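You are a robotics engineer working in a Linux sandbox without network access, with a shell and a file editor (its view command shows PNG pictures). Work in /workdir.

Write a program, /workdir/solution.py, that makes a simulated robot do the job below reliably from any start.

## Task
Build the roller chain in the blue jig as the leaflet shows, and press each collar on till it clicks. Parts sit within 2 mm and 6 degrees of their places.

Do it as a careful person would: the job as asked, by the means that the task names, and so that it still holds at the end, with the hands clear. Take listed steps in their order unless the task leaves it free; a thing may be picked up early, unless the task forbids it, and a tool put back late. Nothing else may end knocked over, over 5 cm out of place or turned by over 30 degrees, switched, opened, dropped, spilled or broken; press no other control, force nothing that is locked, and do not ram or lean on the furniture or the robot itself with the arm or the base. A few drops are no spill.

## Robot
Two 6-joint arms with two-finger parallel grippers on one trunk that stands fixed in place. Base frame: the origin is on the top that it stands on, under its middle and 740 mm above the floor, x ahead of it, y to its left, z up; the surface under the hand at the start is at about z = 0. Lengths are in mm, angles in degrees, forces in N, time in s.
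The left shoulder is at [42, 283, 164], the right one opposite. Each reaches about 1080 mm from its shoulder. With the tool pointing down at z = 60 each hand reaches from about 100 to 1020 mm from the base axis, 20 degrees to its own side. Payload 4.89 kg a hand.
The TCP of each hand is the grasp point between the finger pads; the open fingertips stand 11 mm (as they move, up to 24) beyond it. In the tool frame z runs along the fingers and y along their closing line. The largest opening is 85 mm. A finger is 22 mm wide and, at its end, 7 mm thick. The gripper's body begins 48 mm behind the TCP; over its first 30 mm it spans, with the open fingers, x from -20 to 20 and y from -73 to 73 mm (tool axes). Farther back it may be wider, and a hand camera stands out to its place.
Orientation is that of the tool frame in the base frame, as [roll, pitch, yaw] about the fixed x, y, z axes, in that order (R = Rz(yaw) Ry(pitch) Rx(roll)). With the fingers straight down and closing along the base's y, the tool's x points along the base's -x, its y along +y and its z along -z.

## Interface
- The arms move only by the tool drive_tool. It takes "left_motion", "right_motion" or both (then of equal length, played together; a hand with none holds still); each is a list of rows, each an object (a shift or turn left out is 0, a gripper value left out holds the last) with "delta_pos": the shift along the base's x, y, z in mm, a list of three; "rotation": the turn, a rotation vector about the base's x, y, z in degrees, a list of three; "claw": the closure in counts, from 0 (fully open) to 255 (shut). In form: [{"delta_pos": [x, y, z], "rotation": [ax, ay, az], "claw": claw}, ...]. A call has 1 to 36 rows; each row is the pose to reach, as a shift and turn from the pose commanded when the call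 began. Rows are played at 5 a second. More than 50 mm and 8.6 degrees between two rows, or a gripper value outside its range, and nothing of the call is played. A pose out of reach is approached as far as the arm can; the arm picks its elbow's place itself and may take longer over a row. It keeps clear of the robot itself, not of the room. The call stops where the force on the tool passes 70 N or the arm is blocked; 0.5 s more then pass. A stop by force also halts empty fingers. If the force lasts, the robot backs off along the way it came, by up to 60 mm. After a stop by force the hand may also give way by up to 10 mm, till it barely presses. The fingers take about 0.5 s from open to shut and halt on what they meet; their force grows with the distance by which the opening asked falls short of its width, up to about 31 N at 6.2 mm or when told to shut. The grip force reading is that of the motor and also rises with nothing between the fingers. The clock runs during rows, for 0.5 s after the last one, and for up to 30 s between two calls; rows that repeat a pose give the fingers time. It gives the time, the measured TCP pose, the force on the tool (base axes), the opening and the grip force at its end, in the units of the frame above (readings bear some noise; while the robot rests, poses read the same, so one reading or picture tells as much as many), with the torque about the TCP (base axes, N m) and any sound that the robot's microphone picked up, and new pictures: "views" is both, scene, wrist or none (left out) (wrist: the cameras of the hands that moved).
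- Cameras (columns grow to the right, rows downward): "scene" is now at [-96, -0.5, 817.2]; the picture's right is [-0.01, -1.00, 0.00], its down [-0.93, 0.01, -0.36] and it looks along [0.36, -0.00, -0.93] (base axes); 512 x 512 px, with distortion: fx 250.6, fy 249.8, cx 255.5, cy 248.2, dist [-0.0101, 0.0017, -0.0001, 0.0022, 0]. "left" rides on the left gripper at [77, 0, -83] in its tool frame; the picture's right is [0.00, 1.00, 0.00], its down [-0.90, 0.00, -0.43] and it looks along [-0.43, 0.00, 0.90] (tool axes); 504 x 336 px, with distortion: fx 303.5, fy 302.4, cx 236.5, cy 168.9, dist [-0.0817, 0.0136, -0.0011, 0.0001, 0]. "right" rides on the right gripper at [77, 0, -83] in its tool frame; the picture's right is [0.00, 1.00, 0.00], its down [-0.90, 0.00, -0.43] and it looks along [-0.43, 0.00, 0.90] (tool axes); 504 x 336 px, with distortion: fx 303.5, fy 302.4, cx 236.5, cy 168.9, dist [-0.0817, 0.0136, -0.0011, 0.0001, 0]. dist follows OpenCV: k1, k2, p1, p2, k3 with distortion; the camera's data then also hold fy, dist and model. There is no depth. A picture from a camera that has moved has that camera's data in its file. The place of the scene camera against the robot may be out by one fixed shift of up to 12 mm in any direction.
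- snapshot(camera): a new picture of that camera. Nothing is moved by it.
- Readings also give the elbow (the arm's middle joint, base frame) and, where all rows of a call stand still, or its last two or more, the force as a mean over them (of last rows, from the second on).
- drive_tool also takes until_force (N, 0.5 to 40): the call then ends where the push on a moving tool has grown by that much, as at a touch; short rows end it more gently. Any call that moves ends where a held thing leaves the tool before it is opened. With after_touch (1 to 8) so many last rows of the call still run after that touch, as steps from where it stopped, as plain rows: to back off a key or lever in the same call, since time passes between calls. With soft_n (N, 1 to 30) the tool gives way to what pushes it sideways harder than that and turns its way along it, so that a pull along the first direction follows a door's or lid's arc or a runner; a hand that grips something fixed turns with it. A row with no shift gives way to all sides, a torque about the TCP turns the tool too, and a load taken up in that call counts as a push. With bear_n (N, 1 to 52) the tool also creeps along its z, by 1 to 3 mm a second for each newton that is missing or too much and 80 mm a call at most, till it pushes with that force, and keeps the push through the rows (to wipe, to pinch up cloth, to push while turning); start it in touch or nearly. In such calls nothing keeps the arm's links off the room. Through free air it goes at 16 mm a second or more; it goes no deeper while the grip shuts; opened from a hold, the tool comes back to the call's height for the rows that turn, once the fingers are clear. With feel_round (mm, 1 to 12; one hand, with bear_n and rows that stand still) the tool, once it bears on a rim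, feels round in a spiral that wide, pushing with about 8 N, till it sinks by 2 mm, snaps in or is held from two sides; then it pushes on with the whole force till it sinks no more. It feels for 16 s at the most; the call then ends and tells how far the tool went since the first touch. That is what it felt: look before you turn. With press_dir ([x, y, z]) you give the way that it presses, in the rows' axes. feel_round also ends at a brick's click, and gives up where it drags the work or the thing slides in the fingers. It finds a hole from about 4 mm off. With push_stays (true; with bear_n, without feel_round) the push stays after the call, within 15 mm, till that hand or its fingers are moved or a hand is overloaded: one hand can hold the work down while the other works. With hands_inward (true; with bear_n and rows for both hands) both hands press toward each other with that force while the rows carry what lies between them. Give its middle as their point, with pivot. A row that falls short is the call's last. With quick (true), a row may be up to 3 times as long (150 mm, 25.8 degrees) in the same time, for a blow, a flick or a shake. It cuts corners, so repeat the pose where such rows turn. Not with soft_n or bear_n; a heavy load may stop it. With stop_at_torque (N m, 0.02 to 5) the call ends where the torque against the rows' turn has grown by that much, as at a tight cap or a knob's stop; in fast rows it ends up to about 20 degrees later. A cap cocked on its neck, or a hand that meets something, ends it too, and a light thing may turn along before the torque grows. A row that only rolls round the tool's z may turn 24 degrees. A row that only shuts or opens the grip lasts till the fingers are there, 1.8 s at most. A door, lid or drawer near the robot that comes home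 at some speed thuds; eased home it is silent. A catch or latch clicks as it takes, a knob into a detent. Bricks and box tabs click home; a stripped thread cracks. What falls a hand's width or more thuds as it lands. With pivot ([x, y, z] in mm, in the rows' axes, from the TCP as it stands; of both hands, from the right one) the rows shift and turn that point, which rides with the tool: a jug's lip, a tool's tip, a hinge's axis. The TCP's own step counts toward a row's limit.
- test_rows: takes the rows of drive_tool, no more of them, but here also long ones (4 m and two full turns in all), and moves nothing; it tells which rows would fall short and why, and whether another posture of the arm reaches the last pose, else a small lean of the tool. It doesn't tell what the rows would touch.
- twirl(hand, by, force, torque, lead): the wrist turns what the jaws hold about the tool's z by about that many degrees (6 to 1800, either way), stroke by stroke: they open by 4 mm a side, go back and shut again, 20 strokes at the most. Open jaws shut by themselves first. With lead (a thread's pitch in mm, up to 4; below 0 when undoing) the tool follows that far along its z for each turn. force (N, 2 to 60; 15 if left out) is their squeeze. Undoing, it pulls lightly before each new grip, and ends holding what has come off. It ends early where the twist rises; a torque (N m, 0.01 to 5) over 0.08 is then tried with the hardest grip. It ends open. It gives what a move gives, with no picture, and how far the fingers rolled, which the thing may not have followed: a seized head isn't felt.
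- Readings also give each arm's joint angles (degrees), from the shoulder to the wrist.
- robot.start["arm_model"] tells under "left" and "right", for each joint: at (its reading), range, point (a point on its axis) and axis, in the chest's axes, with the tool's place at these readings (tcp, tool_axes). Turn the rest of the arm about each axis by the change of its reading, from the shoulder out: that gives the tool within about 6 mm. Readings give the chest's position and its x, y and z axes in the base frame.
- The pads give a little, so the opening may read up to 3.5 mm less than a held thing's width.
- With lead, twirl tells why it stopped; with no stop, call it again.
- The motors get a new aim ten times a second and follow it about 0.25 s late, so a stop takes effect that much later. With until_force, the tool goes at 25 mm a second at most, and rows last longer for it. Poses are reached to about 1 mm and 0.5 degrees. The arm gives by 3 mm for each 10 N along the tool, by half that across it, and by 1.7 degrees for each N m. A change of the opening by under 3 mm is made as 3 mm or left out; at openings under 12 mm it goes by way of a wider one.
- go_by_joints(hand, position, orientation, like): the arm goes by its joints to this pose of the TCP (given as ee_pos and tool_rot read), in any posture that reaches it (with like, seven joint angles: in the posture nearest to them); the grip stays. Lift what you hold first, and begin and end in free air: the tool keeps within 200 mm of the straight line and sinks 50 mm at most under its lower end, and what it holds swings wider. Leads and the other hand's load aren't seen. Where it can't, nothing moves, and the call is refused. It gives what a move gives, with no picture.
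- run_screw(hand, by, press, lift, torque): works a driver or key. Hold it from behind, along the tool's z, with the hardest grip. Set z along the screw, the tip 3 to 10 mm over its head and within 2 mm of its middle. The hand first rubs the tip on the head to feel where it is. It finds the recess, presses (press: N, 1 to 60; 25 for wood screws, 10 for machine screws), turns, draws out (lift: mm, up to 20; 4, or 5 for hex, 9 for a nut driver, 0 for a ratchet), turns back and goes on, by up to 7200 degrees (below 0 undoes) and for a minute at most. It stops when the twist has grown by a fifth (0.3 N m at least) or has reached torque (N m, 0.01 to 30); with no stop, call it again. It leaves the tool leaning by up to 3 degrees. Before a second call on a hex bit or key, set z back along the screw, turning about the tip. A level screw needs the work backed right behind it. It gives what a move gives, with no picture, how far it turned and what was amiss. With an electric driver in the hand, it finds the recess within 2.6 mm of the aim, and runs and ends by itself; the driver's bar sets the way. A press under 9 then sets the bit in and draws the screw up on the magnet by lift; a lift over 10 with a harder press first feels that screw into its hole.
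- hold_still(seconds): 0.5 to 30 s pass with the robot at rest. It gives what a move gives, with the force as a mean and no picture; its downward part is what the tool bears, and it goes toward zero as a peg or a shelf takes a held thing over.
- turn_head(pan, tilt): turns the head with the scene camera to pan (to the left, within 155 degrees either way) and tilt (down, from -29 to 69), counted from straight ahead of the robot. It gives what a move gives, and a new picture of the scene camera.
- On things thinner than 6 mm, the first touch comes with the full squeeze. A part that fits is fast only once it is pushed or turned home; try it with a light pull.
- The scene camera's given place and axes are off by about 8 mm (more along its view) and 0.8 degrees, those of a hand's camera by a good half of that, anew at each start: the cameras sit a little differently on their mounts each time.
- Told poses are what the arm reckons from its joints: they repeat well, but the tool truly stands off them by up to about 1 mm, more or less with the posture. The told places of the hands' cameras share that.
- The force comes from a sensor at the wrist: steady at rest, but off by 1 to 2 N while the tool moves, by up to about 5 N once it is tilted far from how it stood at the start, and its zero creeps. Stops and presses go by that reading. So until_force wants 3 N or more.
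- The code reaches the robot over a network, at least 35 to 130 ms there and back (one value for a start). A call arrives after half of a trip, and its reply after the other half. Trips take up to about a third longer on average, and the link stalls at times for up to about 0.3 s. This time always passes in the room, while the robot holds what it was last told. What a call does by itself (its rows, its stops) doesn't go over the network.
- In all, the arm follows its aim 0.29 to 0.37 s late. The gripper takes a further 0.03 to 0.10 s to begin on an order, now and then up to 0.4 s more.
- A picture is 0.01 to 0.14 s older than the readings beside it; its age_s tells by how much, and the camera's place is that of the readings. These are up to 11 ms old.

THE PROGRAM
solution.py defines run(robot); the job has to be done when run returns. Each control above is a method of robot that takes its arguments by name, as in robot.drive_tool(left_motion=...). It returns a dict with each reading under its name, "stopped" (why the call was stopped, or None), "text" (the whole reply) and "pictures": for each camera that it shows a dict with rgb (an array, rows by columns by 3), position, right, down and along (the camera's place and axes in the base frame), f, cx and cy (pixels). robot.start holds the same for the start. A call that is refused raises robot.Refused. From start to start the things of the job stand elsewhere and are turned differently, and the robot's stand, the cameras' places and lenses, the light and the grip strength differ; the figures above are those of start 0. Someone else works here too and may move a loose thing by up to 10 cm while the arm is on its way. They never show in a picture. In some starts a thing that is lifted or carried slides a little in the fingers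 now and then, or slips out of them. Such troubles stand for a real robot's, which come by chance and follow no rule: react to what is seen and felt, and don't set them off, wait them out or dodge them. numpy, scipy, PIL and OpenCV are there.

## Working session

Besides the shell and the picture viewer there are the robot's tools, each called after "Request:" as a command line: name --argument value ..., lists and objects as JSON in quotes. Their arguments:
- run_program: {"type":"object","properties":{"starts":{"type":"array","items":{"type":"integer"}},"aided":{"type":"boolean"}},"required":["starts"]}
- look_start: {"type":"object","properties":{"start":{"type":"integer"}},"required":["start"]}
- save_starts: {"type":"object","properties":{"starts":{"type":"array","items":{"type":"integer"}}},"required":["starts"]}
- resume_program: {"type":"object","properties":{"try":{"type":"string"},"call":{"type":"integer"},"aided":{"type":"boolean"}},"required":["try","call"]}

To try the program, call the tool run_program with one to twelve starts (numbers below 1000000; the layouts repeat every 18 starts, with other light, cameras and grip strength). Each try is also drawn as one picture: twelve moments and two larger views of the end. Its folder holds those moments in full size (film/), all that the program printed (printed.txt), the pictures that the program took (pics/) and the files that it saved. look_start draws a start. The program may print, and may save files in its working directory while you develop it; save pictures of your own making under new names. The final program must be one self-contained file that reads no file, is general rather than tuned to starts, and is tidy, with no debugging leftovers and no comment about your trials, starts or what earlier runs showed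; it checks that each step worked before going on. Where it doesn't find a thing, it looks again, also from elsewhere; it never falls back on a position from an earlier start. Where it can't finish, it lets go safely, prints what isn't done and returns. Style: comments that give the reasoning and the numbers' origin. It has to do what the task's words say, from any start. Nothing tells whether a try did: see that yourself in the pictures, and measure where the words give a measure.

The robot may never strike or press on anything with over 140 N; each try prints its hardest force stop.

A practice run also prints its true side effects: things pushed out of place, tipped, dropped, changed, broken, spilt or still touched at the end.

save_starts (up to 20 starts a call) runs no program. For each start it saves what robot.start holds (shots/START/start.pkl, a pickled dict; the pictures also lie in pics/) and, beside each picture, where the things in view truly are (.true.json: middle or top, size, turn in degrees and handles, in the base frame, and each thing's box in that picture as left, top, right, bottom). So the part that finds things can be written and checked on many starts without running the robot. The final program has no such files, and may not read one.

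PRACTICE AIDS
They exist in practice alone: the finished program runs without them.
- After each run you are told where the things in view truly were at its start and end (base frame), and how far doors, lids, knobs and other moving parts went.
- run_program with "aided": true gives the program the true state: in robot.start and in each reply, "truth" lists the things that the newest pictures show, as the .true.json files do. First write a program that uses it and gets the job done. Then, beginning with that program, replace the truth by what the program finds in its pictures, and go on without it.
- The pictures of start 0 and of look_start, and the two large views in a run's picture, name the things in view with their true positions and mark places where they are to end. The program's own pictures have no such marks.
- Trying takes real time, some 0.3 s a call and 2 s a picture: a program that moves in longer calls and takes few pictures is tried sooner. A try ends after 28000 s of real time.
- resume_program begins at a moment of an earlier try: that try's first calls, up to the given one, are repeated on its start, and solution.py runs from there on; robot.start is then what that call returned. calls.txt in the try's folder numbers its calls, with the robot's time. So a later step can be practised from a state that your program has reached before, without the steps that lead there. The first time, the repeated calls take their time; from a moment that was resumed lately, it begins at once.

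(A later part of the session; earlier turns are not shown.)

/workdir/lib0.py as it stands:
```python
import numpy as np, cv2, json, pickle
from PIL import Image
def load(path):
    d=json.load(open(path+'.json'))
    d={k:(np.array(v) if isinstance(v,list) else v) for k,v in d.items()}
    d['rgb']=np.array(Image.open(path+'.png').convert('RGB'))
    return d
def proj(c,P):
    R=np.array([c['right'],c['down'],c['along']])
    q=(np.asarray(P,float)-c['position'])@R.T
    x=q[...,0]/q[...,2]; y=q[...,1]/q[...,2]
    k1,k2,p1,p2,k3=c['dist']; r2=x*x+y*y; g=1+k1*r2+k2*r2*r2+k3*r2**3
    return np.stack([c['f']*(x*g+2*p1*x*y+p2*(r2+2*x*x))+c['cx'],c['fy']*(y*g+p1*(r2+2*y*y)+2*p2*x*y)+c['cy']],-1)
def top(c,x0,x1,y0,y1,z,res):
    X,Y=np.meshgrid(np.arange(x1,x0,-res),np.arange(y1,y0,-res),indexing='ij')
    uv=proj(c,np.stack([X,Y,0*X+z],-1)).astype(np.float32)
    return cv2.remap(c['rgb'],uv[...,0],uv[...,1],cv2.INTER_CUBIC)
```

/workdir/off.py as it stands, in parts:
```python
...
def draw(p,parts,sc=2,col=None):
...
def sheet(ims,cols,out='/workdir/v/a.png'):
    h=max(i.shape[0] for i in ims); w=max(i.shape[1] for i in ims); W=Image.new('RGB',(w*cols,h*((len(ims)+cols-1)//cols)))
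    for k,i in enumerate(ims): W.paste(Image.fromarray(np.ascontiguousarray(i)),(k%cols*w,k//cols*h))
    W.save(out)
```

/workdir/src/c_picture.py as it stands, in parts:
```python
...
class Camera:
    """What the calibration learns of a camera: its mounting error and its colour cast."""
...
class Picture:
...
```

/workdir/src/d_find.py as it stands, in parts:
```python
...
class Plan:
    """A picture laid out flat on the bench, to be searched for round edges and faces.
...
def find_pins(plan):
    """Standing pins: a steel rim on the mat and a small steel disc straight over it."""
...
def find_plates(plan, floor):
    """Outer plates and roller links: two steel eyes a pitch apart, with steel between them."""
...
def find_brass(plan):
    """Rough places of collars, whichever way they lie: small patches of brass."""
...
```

```bash
cd /workdir; cat src/c_picture.py src/d_find.py
```

```text
# ---------------------------------------------------------------------------------------------
# Pictures, and fitting outlines to their edges
# ---------------------------------------------------------------------------------------------

# Where a hand camera is told to sit in the tool frame, and its right, down and along there.
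CAMERA_PLACE = np.array([77.0, 0.0, -83.0])
CAMERA_AXES = np.array([[0.0, 1.0, 0.0], [-0.9026, 0.0, -0.4305], [-0.4305, 0.0, 0.9026]])


class Camera:
    """What the calibration learns of a camera: its mounting error and its colour cast."""

    def __init__(self):
        self.shift, self.rotation, self.cast = np.zeros(3), np.eye(3), np.zeros(2)

    def set_error(self, error):
        self.shift, self.rotation = np.array(error[:3]), turn(error[3:], 1.0)


class Picture:
    def __init__(self, data, camera, tool=None, opening=85.0):
        """tool is the (place, axes) of the hand that carries the camera, if one does."""
        self.data, self.camera, self.tool, self.opening = data, camera, tool, opening
        self.told_axes = np.array([data["right"], data["down"], data["along"]], float)
        self.smooth = cv2.GaussianBlur(data["rgb"].astype(np.float32), (0, 0), 0.6)

    @property
    def eye(self):
        return self.data["position"] + self.camera.shift @ self.told_axes

    @property
    def axes(self):
        return self.camera.rotation @ self.told_axes

    def pixels(self, points):
        """Projects points with OpenCV's lens model; those far outside the view get -1000."""
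        local = (points - self.eye) @ self.axes.T
        depth = np.maximum(local[..., 2], 1e-3)
        x, y = local[..., 0] / depth, local[..., 1] / depth
        k1, k2, p1, p2, k3 = self.data["dist"]
        r2 = x * x + y * y
        radial = 1 + r2 * (k1 + r2 * (k2 + r2 * k3))
        column = self.data["f"] * (x * radial + 2 * p1 * x * y + p2 * (r2 + 2 * x * x)) + self.data["cx"]
        row = self.data["fy"] * (y * radial + p1 * (r2 + 2 * y * y) + 2 * p2 * x * y) + self.data["cy"]
        return np.where(r2[..., None] < 4, np.stack([column, row], -1), -1000.0)

    def shows(self, points, border=3):
        """Whether points are inside the picture and not behind the hand's own fingers."""
        pixels = self.pixels(points)
        rows, columns = self.smooth.shape[:2]
        shown = ((pixels >= border) & (pixels < (columns - border, rows - border))).all(-1)
        if self.tool is not None:
            place, axes = self.tool
            eye, rays = (self.eye - place) @ axes, (points - self.eye) @ axes + 1e-9
            for half, y0, y1, z0, z1 in finger_boxes(self.opening):
                for side in (1, -1):
                    a = ((-half, side * y0, z0) - eye) / rays
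                    b = ((half, side * y1, z1) - eye) / rays
                    enters, leaves = np.minimum(a, b).max(-1), np.maximum(a, b).min(-1)
                    shown &= (enters > leaves) | (enters > 0.99)
        return shown

    def sample(self, image, pixels, mode=cv2.INTER_LINEAR):
        return cv2.remap(image, pixels.astype(np.float32), None, mode, borderMode=cv2.BORDER_REPLICATE)

    def at(self, image, points):
        return self.sample(image, self.pixels(points)[None])[0]

    @cached_property
    def chroma(self):
        """Log ratios red/green and blue/green, which don't depend on how bright the light is."""
        logs = np.log(self.smooth + 6)
        return np.stack([logs[..., 0] - logs[..., 1], logs[..., 2] - logs[..., 1]], -1)

    def colour(self, name):
        """How much each pixel, from 0 to 1, has that colour.

        Measured chromas: mat (-0.66, -0.2), up to (-0.35, -0.15) in glare; jig (-0.35, 0.31);
        steel and white things (0, -0.05); wood (0.23, -0.39); brass (0.2, -0.75); fence (0.5, -0.1).
        """
        red, blue = np.moveaxis(self.chroma - self.camera.cast.astype(np.float32), -1, 0)
        if name == "mat":
            return ramp(red, -0.2, -0.32) * ramp(blue, 0.06, -0.02) * ramp(blue, -0.55, -0.4)
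        if name == "blue":
            return ramp(blue, 0.08, 0.2) * ramp(red, -0.05, -0.15)
        if name == "grey":
            return ramp(red, -0.42, -0.14) * ramp(red, 0.2, 0.1) * ramp(blue, 0.2, 0.1) * ramp(blue, -0.32, -0.2)
        if name == "brass":
            # Where it glints, the red and green channels clip and the blue ratio shrinks.
            glint = ramp(self.smooth[..., 0], 225, 250)
            return ramp(blue - 0.3 * glint, -0.42, -0.6) * ramp(red, -0.2, -0.02) * ramp(self.smooth[..., 0], 45, 75)
        if name == "wood":
            return ramp(red, 0.08, 0.16) * ramp(blue, -0.18, -0.28) * ramp(blue, -0.65, -0.55)
        return ramp(red, 0.22, 0.32) * ramp(blue, -0.28, -0.2)

    def edges(self, outline, reach, image=None):
        """Looks across an outline, up to reach pixels, for the strongest change of colour.

        Gives the edge pixels, the outline's normals there and the edges' strengths (0 if unseen).
        """
        image = self.smooth if image is None else image
        pixels = self.pixels(outline[:, 0])
        along = self.pixels(outline[:, 0] + 0.1 * outline[:, 1]) - pixels
        along /= np.linalg.norm(along, axis=1, keepdims=True) + 1e-9
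        normals = along[:, ::-1] * (1, -1)
        steps = np.arange(-reach - 0.5, reach + 0.51, 0.25)
        line = pixels[:, None] + normals[:, None] * steps[None, :, None]
        profile = sum(self.sample(image, line + k * along[:, None], cv2.INTER_CUBIC) for k in (-0.7, 0, 0.7)) / 3
        slope = np.linalg.norm(np.atleast_3d(profile[:, 4:] - profile[:, :-4]), axis=2)
        before, here, after, steps = slope[:, :-2], slope[:, 1:-1], slope[:, 2:], steps[3:-3]
        peaks = np.where((here >= before) & (here > after), here, 0)
        best = np.arange(len(outline)), np.argmax(peaks * np.exp(-0.7 * (steps / reach) ** 2), axis=1)
        curve = np.minimum(before[best] - 2 * here[best] + after[best], -1e-6)
        offsets = steps[best[1]] + 0.25 * np.clip(0.5 * (before[best] - after[best]) / curve, -1, 1)
        return pixels + normals * offsets[:, None], normals, peaks[best] * self.shows(outline[:, 0])

    def support(self, outline):
        """The share of an outline's shown points that have an edge within a pixel."""
        found, _, strength = self.edges(outline, 2.5)
        miss = np.linalg.norm(found - self.pixels(outline[:, 0]), axis=1)
        shown = self.shows(outline[:, 0]).sum()
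        return float((ramp(strength, 3, 9) * ramp(miss, 1.4, 0.7)).sum() / max(shown, len(outline) / 2))


def fit(pictures, outline_of, start, spread, reaches, images=None):
    """Moves the parameters of outline_of(parameters) until it lies on the pictures' edges.

    spread says how far each parameter may be expected to stray from its start. Edges are sought
    anew in each round, with shorter reach; the Cauchy loss disregards those of other things.
    """
    start = np.array(start, float)
    values = start.copy()
    for reach in reaches:
        outline = outline_of(values)
        found = [picture.edges(outline, reach, image)
                 for picture, image in zip(pictures, images or [None] * len(pictures))]
        weights = [ramp(strength, 3, 12) for _, _, strength in found]
        scale = max(0.4, reach / 5)
        for _ in range(4):
            def misses(trial):
                points = outline_of(trial)[:, 0]
                return np.concatenate([((picture.pixels(points) - pixels) * normals).sum(1)
                                       for picture, (pixels, normals, _) in zip(pictures, found)])
            miss = misses(values)
            slopes = np.stack([(misses(values + 0.01 * step) - miss) / 0.01 for step in np.eye(len(values))], 1)
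            weight = np.concatenate(weights) / (scale ** 2 + miss ** 2)
            prior = 1 / np.square(spread)
            values -= np.linalg.solve(slopes.T @ (slopes * weight[:, None]) + np.diag(prior),
                                      slopes.T @ (weight * miss) + prior * (values - start))
    outline_of(values)
    return values


def fit_part(pictures, part, spread, reaches=(3, 2, 1.5), axes=np.eye(3)):
    """The part where the pictures show it; spread is for its shift and its turn along axes."""
    def trial(values):
        return part.moved(axes @ values[:3], axes @ values[3:])

    shown = visible_outline(pictures[-1], part)
    found = trial(fit(pictures, lambda values: trial(values).outline[shown], np.zeros(6),
                      np.maximum(spread, 1e-3), reaches))
    found.score = min(picture.support(found.outline[visible_outline(picture, found)]) for picture in pictures)
    return found


def visible_outline(picture, part):
    """Which points of its outline the part doesn't hide itself: a pin's shank covers some of its head."""
    points = OUTLINE[part.kind][:, 0]
    if part.kind != "pin":
        return np.ones(len(points), bool)
    eye = (picture.eye - part.origin) @ part.axes
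    rays = eye - points
    upto = (HEIGHT["pin"] - points[:, 2]) / rays[:, 2]
    nearest = np.clip(-(points[:, :2] * rays[:, :2]).sum(1) / (rays[:, :2] ** 2).sum(1), 0, np.maximum(upto, 0))
    passes = np.linalg.norm(points[:, :2] + nearest[:, None] * rays[:, :2], axis=1)
    return (points[:, 2] > HEAD_TOP) | (passes > SHANK_RADIUS + 0.6)


# ---------------------------------------------------------------------------------------------
# Finding the jig and the parts
# ---------------------------------------------------------------------------------------------

def grid_points(xs, ys, z):
    x, y = np.meshgrid(xs, ys, indexing="ij")
    return np.stack([x, y, np.full_like(x, z)], -1)


def find_jig(picture, low, high):
    """The middle and axes of the longest blue bar between two corners, or None."""
    points = grid_points(np.arange(low[0], high[0], 2.0), np.arange(low[1], high[1], 2.0), JIG_TOP)
    blue = (picture.sample(picture.colour("blue"), picture.pixels(points)) > 0.5) & picture.shows(points)
    labels, count = ndimage.label(ndimage.binary_closing(blue, iterations=3))
    best, least = None, 0.35
    for label in 1 + np.argsort(np.bincount(labels.ravel(), minlength=2)[1:])[::-1][:min(count, 8)]:
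        middle, sides, angle = cv2.minAreaRect(points[labels == label][:, :2].astype(np.float32))
        # A side face adds up to 10 mm to the width, hence the looser measure across.
        wrong = abs(max(sides) / (2 * JIG_HALF[0]) - 1) + 0.4 * abs(min(sides) / (2 * JIG_HALF[1]) - 1)
        if wrong < least:
            yaw = wrap(angle + (90 if sides[1] > sides[0] else 0) - 90, 180) + 90
            best, least = (np.array([*middle, 0.0]), turn(UP, yaw)), wrong
    return best


def calibrate(pictures, jig):
    """Fits the camera's mounting error and the jig's place to pictures of the jig from one hand.

    Gives the jig as this arm reckons it, and how well the worst picture agrees.
    """
    camera = pictures[0].camera

    def jig_at(values):
        return np.array([values[0], values[1], 0.0]), turn(UP, values[2])

    def outline_of(outline):
        def trial(values):
            camera.set_error(values[3:])
            return placed(outline, *jig_at(values))
        return trial

    # The told camera places can be 30 pixels out, so first match the blue patch alone.
    spread = np.array([10, 10, 2, 5, 5, 5, 0.5, 0.5, 0.5])
    values = np.r_[jig[0][:2], bearing(jig[1][:, 0]), np.zeros(6)]
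    patches = [cv2.GaussianBlur(100 * picture.colour("blue"), (0, 0), 1.0) for picture in pictures]
    values = fit(pictures, outline_of(JIG_RIM), values, spread, (45, 30, 20, 12, 8), patches)
    values = fit(pictures, outline_of(JIG_RIM), values, spread, (8, 5))
    whole = np.concatenate([JIG_RIM, JIG_MARKS])
    values = fit(pictures, outline_of(whole), values, spread, (4, 3, 2, 2))
    face = placed(np.concatenate([segment((-140, y, JIG_TOP), (140, y, JIG_TOP), 30) for y in (-18, 18)]),
                  *jig_at(values))[:, 0]
    seen = np.concatenate([picture.at(picture.chroma, face)[picture.shows(face)] for picture in pictures])
    camera.cast = np.median(seen, axis=0) - (-0.35, 0.31)
    rim = placed(JIG_RIM, *jig_at(values))
    return jig_at(values), min(picture.support(rim[picture.shows(rim[:, 0])]) for picture in pictures)


class Plan:
    """A picture laid out flat on the bench, to be searched for round edges and faces.

    A level plane at another height shows as this plan scaled about the point under the camera.
    """

    def __init__(self, picture):
        self.picture, self.eye = picture, picture.eye
        self.step = self.eye[2] / 380  # a little finer than the pixels
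        centre = self.eye - picture.axes[2] * self.eye[2] / picture.axes[2, 2]
        offsets = np.arange(-430, 430) * self.step
        self.points = grid_points(centre[0] + offsets, centre[1] + offsets, 0.0)
        self.pixels = picture.pixels(self.points)
        coarse = picture.shows(self.points[2::4, 2::4]).astype(np.uint8)
        self.shown = cv2.erode(cv2.resize(coarse, self.pixels.shape[:2], interpolation=cv2.INTER_NEAREST),
                               np.ones((7, 7), np.uint8)).astype(np.float32)
        flat = cv2.GaussianBlur(picture.sample(np.log(picture.smooth + 20), self.pixels), (0, 0), 0.7)
        down, across = np.gradient(flat, axis=(0, 1))
        xx, yy, xy = (down * down).sum(2), (across * across).sum(2), (down * across).sum(2)
        # An edge's direction as a doubled angle, so that light on dark counts like dark on light.
        weight = self.shown / (xx + yy + 0.05 ** 2)
        self.direction = ((xx - yy) * weight, 2 * xy * weight)

    def colour(self, name):
        return self.picture.sample(self.picture.colour(name), self.pixels) * self.shown

    def scale(self, z):
        return self.eye[2] / (self.eye[2] - z)

    def lifted(self, image, z):
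        """An image of the plan, moved so that each cell tells of the point at height z over it."""
        scale = self.scale(z)
        under = (self.eye[:2] - self.points[0, 0, :2]) / self.step
        matrix = np.array([[scale, 0, under[1] * (1 - scale)], [0, scale, under[0] * (1 - scale)]])
        return cv2.warpAffine(image, matrix, image.shape, flags=cv2.INTER_LINEAR | cv2.WARP_INVERSE_MAP)

    def offsets(self, z, radius):
        size = self.step / self.scale(z)
        half = int(radius / size) + 3
        return *(np.mgrid[-half:half + 1, -half:half + 1] * size), size

    def ring(self, z, radius):
        """How much of a circle at that height is lined with edges."""
        x, y, size = self.offsets(z, radius)
        r2 = x * x + y * y + 1e-9
        weight = np.exp(-0.5 * ((np.sqrt(r2) - radius) / (0.7 * size)) ** 2)
        weight /= weight.sum()
        kernels = ((x * x - y * y) / r2 * weight, 2 * x * y / r2 * weight)
        return self.lifted(sum(cv2.filter2D(field, -1, kernel) for field, kernel in zip(self.direction, kernels)), z)

    def face(self, image, z, inner, outer):
        """The mean of an image over a flat ring at that height."""
        x, y, size = self.offsets(z, outer)
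        r = np.hypot(x, y)
        kernel = ramp(r, outer + size / 2, outer - size / 2) * ramp(r + size * (inner == 0), inner - size / 2, inner + size / 2)
        return self.lifted(cv2.filter2D(image, -1, kernel / kernel.sum()), z)

    def peaks(self, score, least, apart, most=16):
        """The places, best first, where score is the greatest of its surroundings."""
        size = 2 * int(apart / self.step) + 1
        cells = np.argwhere((score >= least) & (score == cv2.dilate(score, np.ones((size, size), np.uint8))))
        cells = sorted(map(tuple, cells), key=lambda cell: -score[cell])[:most]
        return [(self.points[cell].copy(), float(score[cell])) for cell in cells]


LEVEL = np.array([3, 3, 0, 0, 0, 0.0])  # spread of a fit that only slides a round part over its support


def find_pins(plan):
    """Standing pins: a steel rim on the mat and a small steel disc straight over it."""
    grey, top = plan.colour("grey"), HEIGHT["pin"]
    head = plan.ring(HEAD_TOP, HEAD_RADIUS).clip(0) * plan.face(grey, HEAD_TOP, 4.5, 6.5)
    tip = plan.ring(top, TIP_RADIUS).clip(0) * plan.face(grey, top, 0, 1.8)
    on_mat = ramp(plan.face(plan.colour("mat"), 0, 9.5, 13), 0.1, 0.3)
    pins = []
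    for place, score in plan.peaks(np.sqrt(head * (tip + 0.1)) * on_mat, 0.22, 12):
        pin = fit_part([plan.picture], Part("pin", place, np.eye(3)), LEVEL, (2, 1.5))
        pins.append(replace(pin, score=pin.score * min(1.0, score / 0.45)))
    return pins


def find_plates(plan, floor):
    """Outer plates and roller links: two steel eyes a pitch apart, with steel between them."""
    picture, grey, wood = plan.picture, plan.colour("grey"), plan.picture.colour("wood")
    top = floor + HEIGHT["plate"]
    eye = (plan.ring(top, HOLE_RADIUS) + plan.ring(top, EYE_RADIUS)).clip(0) * plan.face(grey, top, 6, 10.5) ** 2
    eyes = [place for place, _ in plan.peaks(eye, 0.4, 10, 30)]
    parts = []
    for k, a in enumerate(eyes):
        for b in eyes[:k]:
            if abs(gap(a, b) - PITCH) > 3.5:
                continue
            part = Part("plate", (a + b) / 2 + floor * UP, turn(UP, bearing(b - a)))
            face = placed(segment((-16, 0, HEIGHT["plate"]), (16, 0, HEIGHT["plate"]), 9), part.origin, part.axes)
            if picture.at(picture.colour("grey"), face[:, 0]).mean() < 0.7:
                continue
            part = fit_part([picture], part, (3, 3, 0, 0, 0, 5))
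            # A link's top is as high as that of a plate on the rest, but it has no wood beside it.
            beside = placed(np.concatenate([segment((-20, y, 0), (20, y, 0), 9) for y in (-19, 19)]), part.origin, part.axes)
            if floor == REST_TOP and picture.at(wood, beside[:, 0]).mean() < 0.25:
                part = replace(part, kind="link", origin=part.origin - floor * UP)
            parts.append(part)
    return parts


def find_brass(plan):
    """Rough places of collars, whichever way they lie: small patches of brass."""
    brass, z = plan.colour("brass"), 13.0
    score = plan.face(brass, z, 0, 8.5) - plan.face(brass + 0.5 * plan.colour("wood"), z, 13, 17)
    return [Part("collar", place + (z - HEIGHT["collar"]) * UP, np.eye(3), min(1.0, value / 0.5))
            for place, value in plan.peaks(score, 0.25, 14)]
```

```bash
cd /workdir; cat src/collect.py; cat off.py; cat data.py | head -80
```

```text
import math, pickle
import cv2
import numpy as np
from scipy.spatial.transform import Rotation

SIDE = {"right": 1, "left": -1}
OTHER = {"right": "left", "left": "right"}
UP = np.array([0.0, 0.0, 1.0])
def turn(axis, d): return Rotation.from_rotvec(np.radians(d) * np.asarray(axis, float)).as_matrix()
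def pointing_down(yaw): return turn(UP, yaw) @ np.diag([-1.0, 1.0, -1.0])
def base(h): return np.array([60., -420. * SIDE[h], 0])
def polar(h, p, R):
    d = p - base(h); rho = math.hypot(d[0], d[1]); az = math.degrees(math.atan2(d[1], d[0]))
    th = az - SIDE[h] * math.degrees(math.asin(min(1, 134 / rho)))
    yaw = math.degrees(math.atan2(-R[1, 0], -R[0, 0]))
    return np.array([rho, az, p[2], (yaw - th + 180) % 360 - 180])
def unpolar(h, q):
    th = q[1] - SIDE[h] * math.degrees(math.asin(min(1, 134 / q[0])))
    a = math.radians(q[1])
    return base(h) + [q[0] * math.cos(a), q[0] * math.sin(a), q[2]], pointing_down(th + q[3])
class Bot:
    def __init__(s, robot):
        s.r = robot; s.last = robot.start; s.cmd = {h: s.pose(h) for h in SIDE}
    def pose(s, h): return np.array(s.last[h + '_ee_pos']), Rotation.from_euler('xyz', s.last[h + '_tool_rot'], degrees=True).as_matrix()
    def go(s, h, p, yaw, views='none'):
        p0, R0 = s.cmd[h]; p = np.array(p, float); R = pointing_down(yaw)
        a, b = polar(h, p0, R0), polar(h, p, R)
        for n in range(1, 80):
            P = [unpolar(h, a + (b - a) * k / n) for k in range(n + 1)]
            if all(np.linalg.norm(P[k + 1][0] - P[k][0]) < 48 and Rotation.from_matrix(P[k + 1][1] @ P[k][1].T).magnitude() < math.radians(8.2) for k in range(n)): break
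        P = P[1:] + ([P[-1]] * 2 if views != 'none' else [])
        while P:
            p0, R0 = s.cmd[h]
            rows = [dict(delta_pos=list(x - p0), rotation=list(Rotation.from_matrix(r @ R0.T).as_rotvec(degrees=True))) for x, r in P[:20]]
            s.cmd[h] = P[:20][-1]; P = P[20:]
            s.last = L = s.r.drive_tool(**{h + '_motion': rows}, views='none' if P else views)
            if L['stopped'] or 'out of reach' in L['text']:
                print('SHORT', h, p, yaw, L['stopped'], [l for l in L['text'].split('\n') if 'reach' in l]); s.cmd[h] = s.pose(h); return
    def park(s, h, th):
        s.go(h, base(h) + turn(UP, SIDE[h] * th) @ [380, 134 * SIDE[h], 620], SIDE[h] * th)
def run(robot):
    b = Bot(robot)
    for h in SIDE:
        b.go(h, [*b.cmd[h][0][:2], 400], 0); b.park(h, 0)
    c = robot.snapshot(camera='scene')['pictures']['scene']
    X, Y = np.meshgrid(np.arange(100, 450, 3.), np.arange(-500, 160, 3.), indexing='ij')
    q = (np.stack([X, Y, 0 * X + 14], -1) - c['position']) @ np.array([c['right'], c['down'], c['along']]).T
    t = cv2.remap(c['rgb'], (c['f'] * q[..., 0] / q[..., 2] + c['cx']).astype('f4'), (c['fy'] * q[..., 1] / q[..., 2] + c['cy']).astype('f4'), 1).astype(float)
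    m = (t[..., 2] > 1.5 * t[..., 0]) & (t[..., 2] > 1.2 * t[..., 1])
    n, l, st, ce = cv2.connectedComponentsWithStats(m.astype('u1'))
    k = 1 + np.argmax(st[1:, 4] * (st[1:, 2] > 70)); jx, jy = X[l == k].mean(), Y[l == k].mean(); print('jig', jx, jy)
    for h in ('right', 'left'):
        s = SIDE[h]
        b.go(h, [jx + 60, jy - 60 * s, 300], 0)
        b.go(h, [jx + 20, jy + 20 * s, 190], 0, 'wrist')
        b.go(h, [jx, jy + 40 * s, 110], 90 * s, 'wrist')
        b.go(h, [jx, jy + 20 * s, 110], 180, 'wrist') if h == 'right' else b.go(h, [jx, jy, 110], 180, 'wrist')
        b.go(h, [jx + 20, jy + 20 * s, 110], -90 * s, 'wrist')
        if h == 'right':
            b.go(h, [jx + 150, jy - 280, 250], 0, 'wrist')
            b.go(h, [jx + 150, jy, 250], 0, 'wrist')
            b.go(h, [150, jy + 130, 250], 130, 'wrist')
            b.go(h, [jx + 100, jy, 350], 0); b.park(h, 0)
        else:
            b.go(h, [jx + 150, jy + 260, 250], 0, 'wrist')
            b.go(h, [jx, jy + 170, 250], 0, 'wrist')
            b.go(h, [jx, max(jy - 150, -300), 250], -30, 'wrist')
            b.go(h, [150, -120, 250], -140, 'wrist')
import glob,json,pickle,numpy as np,cv2,sys,time
from PIL import Image, ImageDraw
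import lib0,data
src=''.join(open(f).read() for f in sorted(glob.glob('/workdir/src/[a-z]_*.py')) if not f.endswith('z_dev.py'))
exec(compile(src,'sol','exec'),globals())
np.set_printoptions(precision=2,suppress=True,linewidth=160)
def tool_of(d):
    A=np.array([d['right'],d['down'],d['along']]); R=A.T@CAMERA_AXES
    return d['position']-R@CAMERA_PLACE,R
def pic(path,cam,opening=85.):
    d=lib0.load(path[:-4] if path.endswith('.png') else path); return Picture(d,cam,None if 'scene' in path else tool_of(d),opening)
def draw(p,parts,sc=2,col=None):
    im=cv2.resize(p.data['rgb'],None,fx=sc,fy=sc,interpolation=cv2.INTER_CUBIC)
    for q in parts:
        O=q.outline if hasattr(q,'outline') else q
        U=(p.pixels(O[:,0])+.5)*sc-.5
        for u in U:
            if 0<=u[0]<im.shape[1]-1 and 0<=u[1]<im.shape[0]-1: im[int(round(u[1])),int(round(u[0]))]=col or (255,0,0)
        if hasattr(q,'kind'): cv2.putText(im,f'{q.kind[:3]} {q.score:.2f}',(int(U[:,0].max()),int(U[:,1].mean())),0,.4,(255,255,0))
    return im
def sheet(ims,cols,out='/workdir/v/a.png'):
    h=max(i.shape[0] for i in ims); w=max(i.shape[1] for i in ims); W=Image.new('RGB',(w*cols,h*((len(ims)+cols-1)//cols)))
    for k,i in enumerate(ims): W.paste(Image.fromarray(np.ascontiguousarray(i)),(k%cols*w,k//cols*h))
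    W.save(out)
import json,glob,numpy as np
# true places by layout (start % 18), from the practice reports
PIN={0:[(357,-19),(429,165),(338,-141),(56,125)],1:[(310,125),(152,23),(185,-86)],2:[(333,9),(413,-40),(390,24),(135,48)],3:[(491,52),(326,-172),(387,-198),(155,-29)],
5:[(202,-115),(165,-142),(472,61),(197,100)],6:[(355,-145),(330,-109),(367,-75),(151,187)],7:[(303,261),(181,139),(191,268),(370,-83)],8:[(183,-94),(388,109),(405,268),(166,186)],
9:[(310,-119),(391,4)],11:[(317,-145),(93,-43),(154,-18),(498,12)],13:[(125,86),(402,198)],14:[(91,192),(415,249),(179,-54)],17:[(423,179),(162,-64),(393,-39)]}
COL={0:[(402,-65,5),(440,259,5),(237,144,5),(177,165,5)],1:[(315,-175,8),(201,-146,5),(361,-17,5)],2:[(200,95,5),(197,-27,5),(344,131,5),(499,212,5)],3:[(199,-173,5),(422,175,5),(174,-107,5),(89,-27,5)],
5:[(269,-129,19),(263,-216,19),(344,176,5),(334,-196,5)],6:[(463,210,5),(204,232,5),(269,-32,19),(148,-37,5)],7:[(358,192,17),(421,255,5),(326,-83,5),(192,-137,5)],8:[(394,61,5),(96,100,5),(193,79,5),(279,237,17)],
9:[(142,-121,5),(271,-84,19),(141,-21,5)],11:[(233,-353,8),(263,-155,19),(174,-211,5),(240,-265,19)],13:[(333,222,17),(367,90,5),(321,6,5)],14:[(256,-123,19),(392,-24,5),(345,37,5),(120,-37,5)],17:[(304,-5,8),(298,239,17),(154,-6,5)]}
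def things(s,name):
    T={}
    for c in ['scene','left','right']:
        for t in json.load(open(f'/workdir/shots/{s%18}/pics/000_{c}.true.json'))['things']:
            if t['name']==name: T[tuple(t['centre'])]=t
    return list(T.values())
```

```bash
cd /workdir; cat lib0.py; cat t.py; echo ------; cat t2.py; echo -----; cat mech.py; ls runs/006_start19 runs/006_start19/pics runs/004_start0 runs/005_start0 | head -150
```

```text
import numpy as np, cv2, json, pickle
from PIL import Image
def load(path):
    d=json.load(open(path+'.json'))
    d={k:(np.array(v) if isinstance(v,list) else v) for k,v in d.items()}
    d['rgb']=np.array(Image.open(path+'.png').convert('RGB'))
    return d
def proj(c,P):
    R=np.array([c['right'],c['down'],c['along']])
    q=(np.asarray(P,float)-c['position'])@R.T
    x=q[...,0]/q[...,2]; y=q[...,1]/q[...,2]
    k1,k2,p1,p2,k3=c['dist']; r2=x*x+y*y; g=1+k1*r2+k2*r2*r2+k3*r2**3
    return np.stack([c['f']*(x*g+2*p1*x*y+p2*(r2+2*x*x))+c['cx'],c['fy']*(y*g+p1*(r2+2*y*y)+2*p2*x*y)+c['cy']],-1)
def top(c,x0,x1,y0,y1,z,res):
    X,Y=np.meshgrid(np.arange(x1,x0,-res),np.arange(y1,y0,-res),indexing='ij')
    uv=proj(c,np.stack([X,Y,0*X+z],-1)).astype(np.float32)
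    return cv2.remap(c['rgb'],uv[...,0],uv[...,1],cv2.INTER_CUBIC)
from off import *
out={}
for s in (19,20,21,23,24,25,26,27,29,31,32,35):
    F=sorted(glob.glob(f'runs/006_start{s}/pics/*.png'))
    sc=pic([f for f in F if 'scene' in f][1],Camera())
    jig=find_jig(sc,(50,-600),(600,400))
    P=[]
    for h in('right','left'):
        cam=Camera(); ps=[pic(f,cam) for f in F if h in f and '000_' not in f]
        t=time.time(); j,q=calibrate(ps[:4]+([ps[5]] if h=='left' else []),jig)
        print(s,h,jig[0][:2].round(),j[0][:2],round(bearing(j[1][:,0]),2),cam.shift,cam.cast,round(q,2),round(time.time()-t,1))
        P+=ps
    out[s]=(P,j)
pickle.dump({s:([(p.data,p.camera.__dict__,p.tool) for p in P],j) for s,(P,j) in out.items()},open('survey.pkl','wb'))
------
import pickle,numpy as np,cv2
S,out=pickle.load(open('stats.pkl','rb'))
S={k:np.array(v) for k,v in S.items()}
def ab(c): l=np.log(np.maximum(c,0)+6); return np.stack([l[...,0]-l[...,1],l[...,2]-l[...,1]],-1)
col=dict(jig=(255,100,0),mat=(0,160,0),tip=(200,0,200),head=(255,150,255),collar=(0,200,255),link=(0,0,0),plate=(130,130,130),wood=(20,70,140),board=(200,200,0),fence=(0,0,255))
im=np.full((700,1400,3),255,'u1')
for m in(0,1):
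  for k,v in S.items():
    f=ab(v[:,2:])
    if m:
        for i,r in enumerate(v):
            J=S['jig'];f[i]-=np.median(ab(J[(J[:,0]==r[0])&(J[:,1]==r[1]),2:]),0)-np.median(ab(S['jig'][:,2:]),0)
    for a,b in f: cv2.circle(im,(int(700*m+350+a*300),int(230-b*300)),1,col[k],-1)
    if m: print(k,np.percentile(f[:,0],[5,50,95]).round(2),np.percentile(f[:,1],[5,50,95]).round(2),np.percentile(v[:,3],[5,50,95]).round(0))
  cv2.line(im,(700*m+350,0),(700*m+350,700),(0,0,0)); cv2.line(im,(0,230),(1400,230),(0,0,0))
cv2.imwrite('v/a.png',im)
-----
def R_of(rpy): return Rot.from_euler('xyz', rpy, degrees=True)
DOWN = R_of([180,0,180])
rz=lambda a: Rot.from_euler('z',a,degrees=True)
E={'right':np.array([-0.91,5.07,5.3,-0.06,-0.49,0.03]),'left':np.array([2.98,5.05,0.09,0.39,0.13,0.35])}
J={'right':(264.7,-39.7,90.17),'left':(265.15,-39.94,90.07)}
class Bot:
    def __init__(s, robot):
        s.r=robot; s.last=robot.start; s.cmd={h:s.pose(h) for h in('left','right')}; s.n=0
    def pose(s,h): return np.array(s.last[h+'_ee_pos']), R_of(s.last[h+'_tool_rot'])
    def move(s,h,p,R=None,claw=None,step=40,hold=1,tag=None,q=True,**kw):
        p0,R0=s.cmd[h]
        if R is None: R=R0
        p=np.array(p,float)
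        d=p-p0; rv=(R*R0.inv()).as_rotvec(degrees=True)
        n=int(max(1,np.ceil(np.linalg.norm(d)/step),np.ceil(np.linalg.norm(rv)/8)))
        rows=[dict(delta_pos=list(d*min(i+1,n)/n),rotation=list(rv*min(i+1,n)/n)) for i in range(n+hold)]
        if claw is not None:
            for r in rows: r['claw']=claw
        if tag: kw['views']='wrist'
        s.last=L=s.r.drive_tool(**{h+'_motion':rows},**kw)
        s.cmd[h]=s.pose(h) if L['stopped'] or 'out of reach' in L['text'] else (p,R)
        snd=[l for l in L['text'].split('\n') if 'ound' in l or 'click' in l or 'heard' in l or 'reach' in l]
        if not q or L['stopped'] or snd: print(' ',h,tag,np.round(p,1),'->',np.round(s.pose(h)[0]-p,1),L[h+'_wrist_force'],L[h+'_width'],L[h+'_grip_force'],(L['stopped'] or '')[:70],snd)
        if tag:
            pickle.dump(L,open(f'{tag}.pkl','wb')); v=View(L['pictures'][h],h); v.set(E[h]); return v
def run(robot):
    b=Bot(robot)
    park={'left':[294,92,620],'right':[294,-92,620]}
    b.move('right',[300,-92,300]); b.move('right',park['right'],q=False); print(b.last['right_joint angles']); b.move('left',[300,50,150])
    def st(h,a):
        x,y,w=J[h]; return np.array([x+a*np.cos(np.radians(w)),y+a*np.sin(np.radians(w))])
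    cur=[None]
    def use(h):
        if cur[0] not in(None,h): b.move(cur[0],park[cur[0]],DOWN)
        cur[0]=h
    def carry(h,name,c,yaw,ztip,open_,a,yaw2,zend,model=None):
        use(h); print(name); b.move(h,[*c,110],rz(yaw)*DOWN,claw=open_)
        v=b.move(h,[*c,ztip+24.3+45],rz(yaw)*DOWN,claw=open_,hold=3,tag=name+'_look')
        if model:
            x,r=fit([v],model,c,[14,9,5,3,2,1.5]); print('  found',x.round(1),np.median(abs(r)).round(2)); c=x
        b.move(h,[*c,ztip+24.3+30])
        b.move(h,[*c,ztip+24.3],step=10,until_force=8,q=False)
        b.move(h,[*c,ztip+24.3],claw=255,hold=3,q=False)
        b.move(h,[*c,110],hold=2,tag=name+'_held',q=False)
        t=st(h,a)
        b.move(h,[*t,110],rz(yaw2)*DOWN)
        b.move(h,[*t,zend[0]+24.3],hold=3,tag=name+'_over',q=False)
        b.move(h,[*t,zend[1]+24.3],step=3,until_force=6,tag=name+'_in',q=False)
        if name.startswith('col'):
            for k in range(6):
                b.move(h,b.cmd[h][0]-[0,0,2.5],step=1,hold=2,q=False)
                if b.last[h+'_wrist_force'][2]>35: break
            if name=='col0': print(b.last['text'])
            b.move(h,b.pose(h)[0],q=False)
        b.move(h,b.cmd[h][0],claw=open_,hold=3,q=False)
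        b.move(h,[*t,110],hold=2,tag=name+'_done')
    pin=lambda x:cat([circ((x[0],x[1],44.4),2.6),circ((x[0],x[1],3.6),7)])
    col=lambda x:cat([circ((x[0],x[1],9),8.5),circ((x[0],x[1],9),4.3)])
    for k,(h,c,yaw,m) in enumerate((('right',(356.6,-18.8),0,None),('right',(337.9,-141.2),0,None),('right',(429,165),0,pin),('right',(54,125),90,pin))):
        if 0: carry(h,f'pin{k}',c,yaw,24,175,(-75,-25,25,75)[k],0,(24+14+6,24+8),m)
    for k,c in enumerate(((402,-267),(358.9,-277.2))):
        carry('left',f'pla{k}',c,-77,16.6,165,(-50,50)[k],-90,(62,12))
    for k,(h,c,yaw) in enumerate((('left',(161.6,-184.7),-50.7),('left',(181.7,-2.9),-47.5),('left',(51,-227),-54))):
        carry(h,f'lin{k}',c,yaw,2,150,(-100,0,100)[k],-90,(62,18))
    for k,c in enumerate(((315.9,-287.2),(273.1,-297.1))):
        carry('left',f'plb{k}',c,-77,16.6,165,(-50,50)[k],-90,(62,36))
    for k,(h,c,yaw) in enumerate((('left',(402.2,-65.3),0),('left',(440,259),-90),('left',(236,141),-90),('left',(176,163.5),0))):
        carry(h,f'col{k}',c,yaw,1.5,180,(-75,-25,25,75)[k],-90*(k%2),(62,42),col)
    b.move(cur[0],[265,-40,130],DOWN,tag='end')
runs/004_start0:
calls.txt
col0_done.pkl
col0_held.pkl
col0_in.pkl
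col0_look.pkl
col0_over.pkl
col1_done.pkl
col1_held.pkl
col1_in.pkl
col1_look.pkl
col1_over.pkl
col2_done.pkl
col2_held.pkl
col2_in.pkl
col2_look.pkl
col2_over.pkl
col3_done.pkl
col3_held.pkl
col3_in.pkl
col3_look.pkl
col3_over.pkl
end.pkl
film
film.png
lin0_done.pkl
lin0_held.pkl
lin0_in.pkl
lin0_look.pkl
lin0_over.pkl
lin1_done.pkl
lin1_held.pkl
lin1_in.pkl
lin1_look.pkl
lin1_over.pkl
lin2_done.pkl
lin2_held.pkl
lin2_in.pkl
lin2_look.pkl
lin2_over.pkl
pics
pin0_done.pkl
pin0_held.pkl
pin0_in.pkl
pin0_look.pkl
pin0_over.pkl
pin1_done.pkl
pin1_held.pkl
pin1_in.pkl
pin1_look.pkl
pin1_over.pkl
pin2_done.pkl
pin2_held.pkl
pin2_in.pkl
pin2_look.pkl
pin2_over.pkl
pin3_done.pkl
pin3_held.pkl
pin3_in.pkl
pin3_look.pkl
pin3_over.pkl
pla0_done.pkl
pla0_held.pkl
pla0_in.pkl
pla0_look.pkl
pla0_over.pkl
pla1_done.pkl
pla1_held.pkl
pla1_in.pkl
pla1_look.pkl
pla1_over.pkl
plb0_done.pkl
plb0_held.pkl
plb0_in.pkl
plb0_look.pkl
plb0_over.pkl
plb1_done.pkl
plb1_held.pkl
plb1_in.pkl
plb1_look.pkl
plb1_over.pkl
printed.txt
solution.py

runs/005_start0:
calls.txt
col0_done.pkl
col0_held.pkl
col0_in.pkl
col0_look.pkl
col0_over.pkl
col1_done.pkl
col1_held.pkl
col1_in.pkl
col1_look.pkl
col1_over.pkl
col2_done.pkl
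col2_held.pkl
col2_in.pkl
col2_look.pkl
col2_over.pkl
col3_done.pkl
col3_held.pkl
col3_in.pkl
col3_look.pkl
col3_over.pkl
end.pkl
film
film.png
lin0_done.pkl
lin0_held.pkl
lin0_in.pkl
lin0_look.pkl
lin0_over.pkl
lin1_done.pkl
lin1_held.pkl
lin1_in.pkl
lin1_look.pkl
lin1_over.pkl
lin2_done.pkl
lin2_held.pkl
lin2_in.pkl
lin2_look.pkl
lin2_over.pkl
pics
pla0_done.pkl
pla0_held.pkl
pla0_in.pkl
pla0_look.pkl
pla0_over.pkl
pla1_done.pkl
pla1_held.pkl
pla1_in.pkl
pla1_look.pkl
pla1_over.pkl
plb0_done.pkl
plb0_held.pkl
plb0_in.pkl
plb0_look.pkl
plb0_over.pkl
plb1_done.pkl
plb1_held.pkl
plb1_in.pkl
plb1_look.pkl
plb1_over.pkl
printed.txt
solution.py

runs/006_start19:
calls.txt
```

View /workdir/start0/pics/000_scene.png

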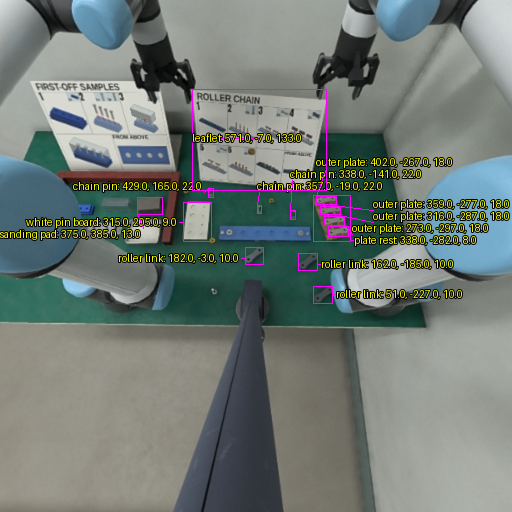

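```bash
cd /workdir; cat > t3.py <<'E'
from off import *
S=pickle.load(open('survey.pkl','rb'))
def pics(s):
    out=[]
    for d,c,t in S[s][0]:
        cam=Camera(); cam.__dict__.update(c); out.append(Picture(d,cam,t))
    return out
if __name__=='__main__':
  s=int(sys.argv[1]); ims=[]
  for p in pics(s):
    if p.tool[0][2]<200: continue
    t=time.time(); pl=Plan(p); t1=time.time()-t
    parts=find_pins(pl)+find_plates(pl,REST_TOP)+find_plates(pl,0)+find_brass(pl)
    print(p.tool[0].round(),round(t1,2),round(time.time()-t,2),[(q.kind,q.origin[:2].round().tolist(),round(q.score,2)) for q in parts])
    ims.append(draw(p,parts,1.3))
  sheet(ims,3)
  print(data.PIN.get(s%18),data.COL.get(s%18))
E
python3 t3.py 19
```

```text
[ 415. -332.  250.] 0.15 0.49 [('pin', [533.0, -266.0], 0.26), ('plate', [355.0, -289.0], 0.98), ('plate', [357.0, -288.0], 0.64), ('collar', [316.0, -177.0], 0.66)]
[415. -52. 250.] 0.11 0.52 [('link', [386.0, 91.0], 1.0), ('link', [496.0, 210.0], 0.94), ('link', [520.0, -4.0], 0.38), ('link', [503.0, -34.0], 0.44), ('link', [515.0, 175.0], 0.58), ('plate', [390.0, 97.0], 0.72), ('plate', [502.0, 225.0], 0.79), ('plate', [530.0, -1.0], 0.37), ('plate', [526.0, 188.0], 0.55), ('plate', [523.0, 139.0], 0.5), ('collar', [360.0, -18.0], 1.0), ('collar', [315.0, -174.0], 0.95), ('collar', [612.0, -38.0], 0.93), ('collar', [594.0, -49.0], 0.91)]
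[150.  79. 250.] 0.08 0.45 [('pin', [152.0, 23.0], 1.0), ('pin', [310.0, 126.0], 1.0), ('pin', [35.0, -27.0], 0.16), ('pin', [17.0, 37.0], 0.16), ('link', [69.0, 134.0], 1.0), ('plate', [63.0, 138.0], 0.73)]
[416. 209. 250.] 0.08 0.45 [('pin', [383.0, 169.0], 0.19), ('pin', [383.0, 241.0], 0.16), ('pin', [372.0, 119.0], 0.24), ('pin', [394.0, 82.0], 0.19), ('link', [386.0, 91.0], 0.98), ('link', [496.0, 211.0], 0.93), ('plate', [387.0, 87.0], 0.65), ('plate', [502.0, 212.0], 0.69), ('collar', [361.0, -12.0], 1.0)]
[266. 119. 251.] 0.08 0.48 [('pin', [309.0, 125.0], 1.0), ('pin', [185.0, -86.0], 1.0), ('pin', [458.0, 141.0], 0.25), ('pin', [483.0, 231.0], 0.18), ('link', [386.0, 91.0], 0.93), ('link', [495.0, 211.0], 0.92), ('link', [545.0, 85.0], 0.25), ('link', [533.0, 100.0], 0.6), ('plate', [395.0, 92.0], 0.73), ('plate', [509.0, 217.0], 0.75), ('plate', [562.0, 84.0], 0.25), ('collar', [358.0, -14.0], 1.0), ('collar', [268.0, 1.0], 1.0)]
[ 265. -202.  250.] 0.08 0.48 [('pin', [469.0, -267.0], 0.26), ('plate', [268.0, -300.0], 0.92), ('plate', [225.0, -306.0], 0.91), ('plate', [355.0, -289.0], 0.91), ('plate', [312.0, -295.0], 0.88), ('link', [515.0, -27.0], 0.43), ('plate', [271.0, -305.0], 0.65), ('plate', [363.0, -293.0], 0.7), ('plate', [317.0, -299.0], 0.65), ('plate', [226.0, -311.0], 0.68), ('collar', [357.0, -20.0], 1.0), ('collar', [315.0, -175.0], 1.0), ('collar', [652.0, 4.0], 1.0), ('collar', [672.0, 6.0], 1.0), ('collar', [201.0, -148.0], 0.73)]
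[ 149. -120.  251.] 0.09 0.48 [('pin', [184.0, -86.0], 0.97), ('plate', [225.0, -306.0], 0.89), ('plate', [312.0, -294.0], 0.9), ('plate', [268.0, -300.0], 0.9), ('plate', [226.0, -317.0], 0.54), ('plate', [318.0, -303.0], 0.67), ('plate', [272.0, -309.0], 0.66), ('collar', [201.0, -144.0], 1.0)]
[(310, 125), (152, 23), (185, -86)] [(315, -175, 8), (201, -146, 5), (361, -17, 5)]sol:474: RuntimeWarning: invalid value encountered in sqrt
```

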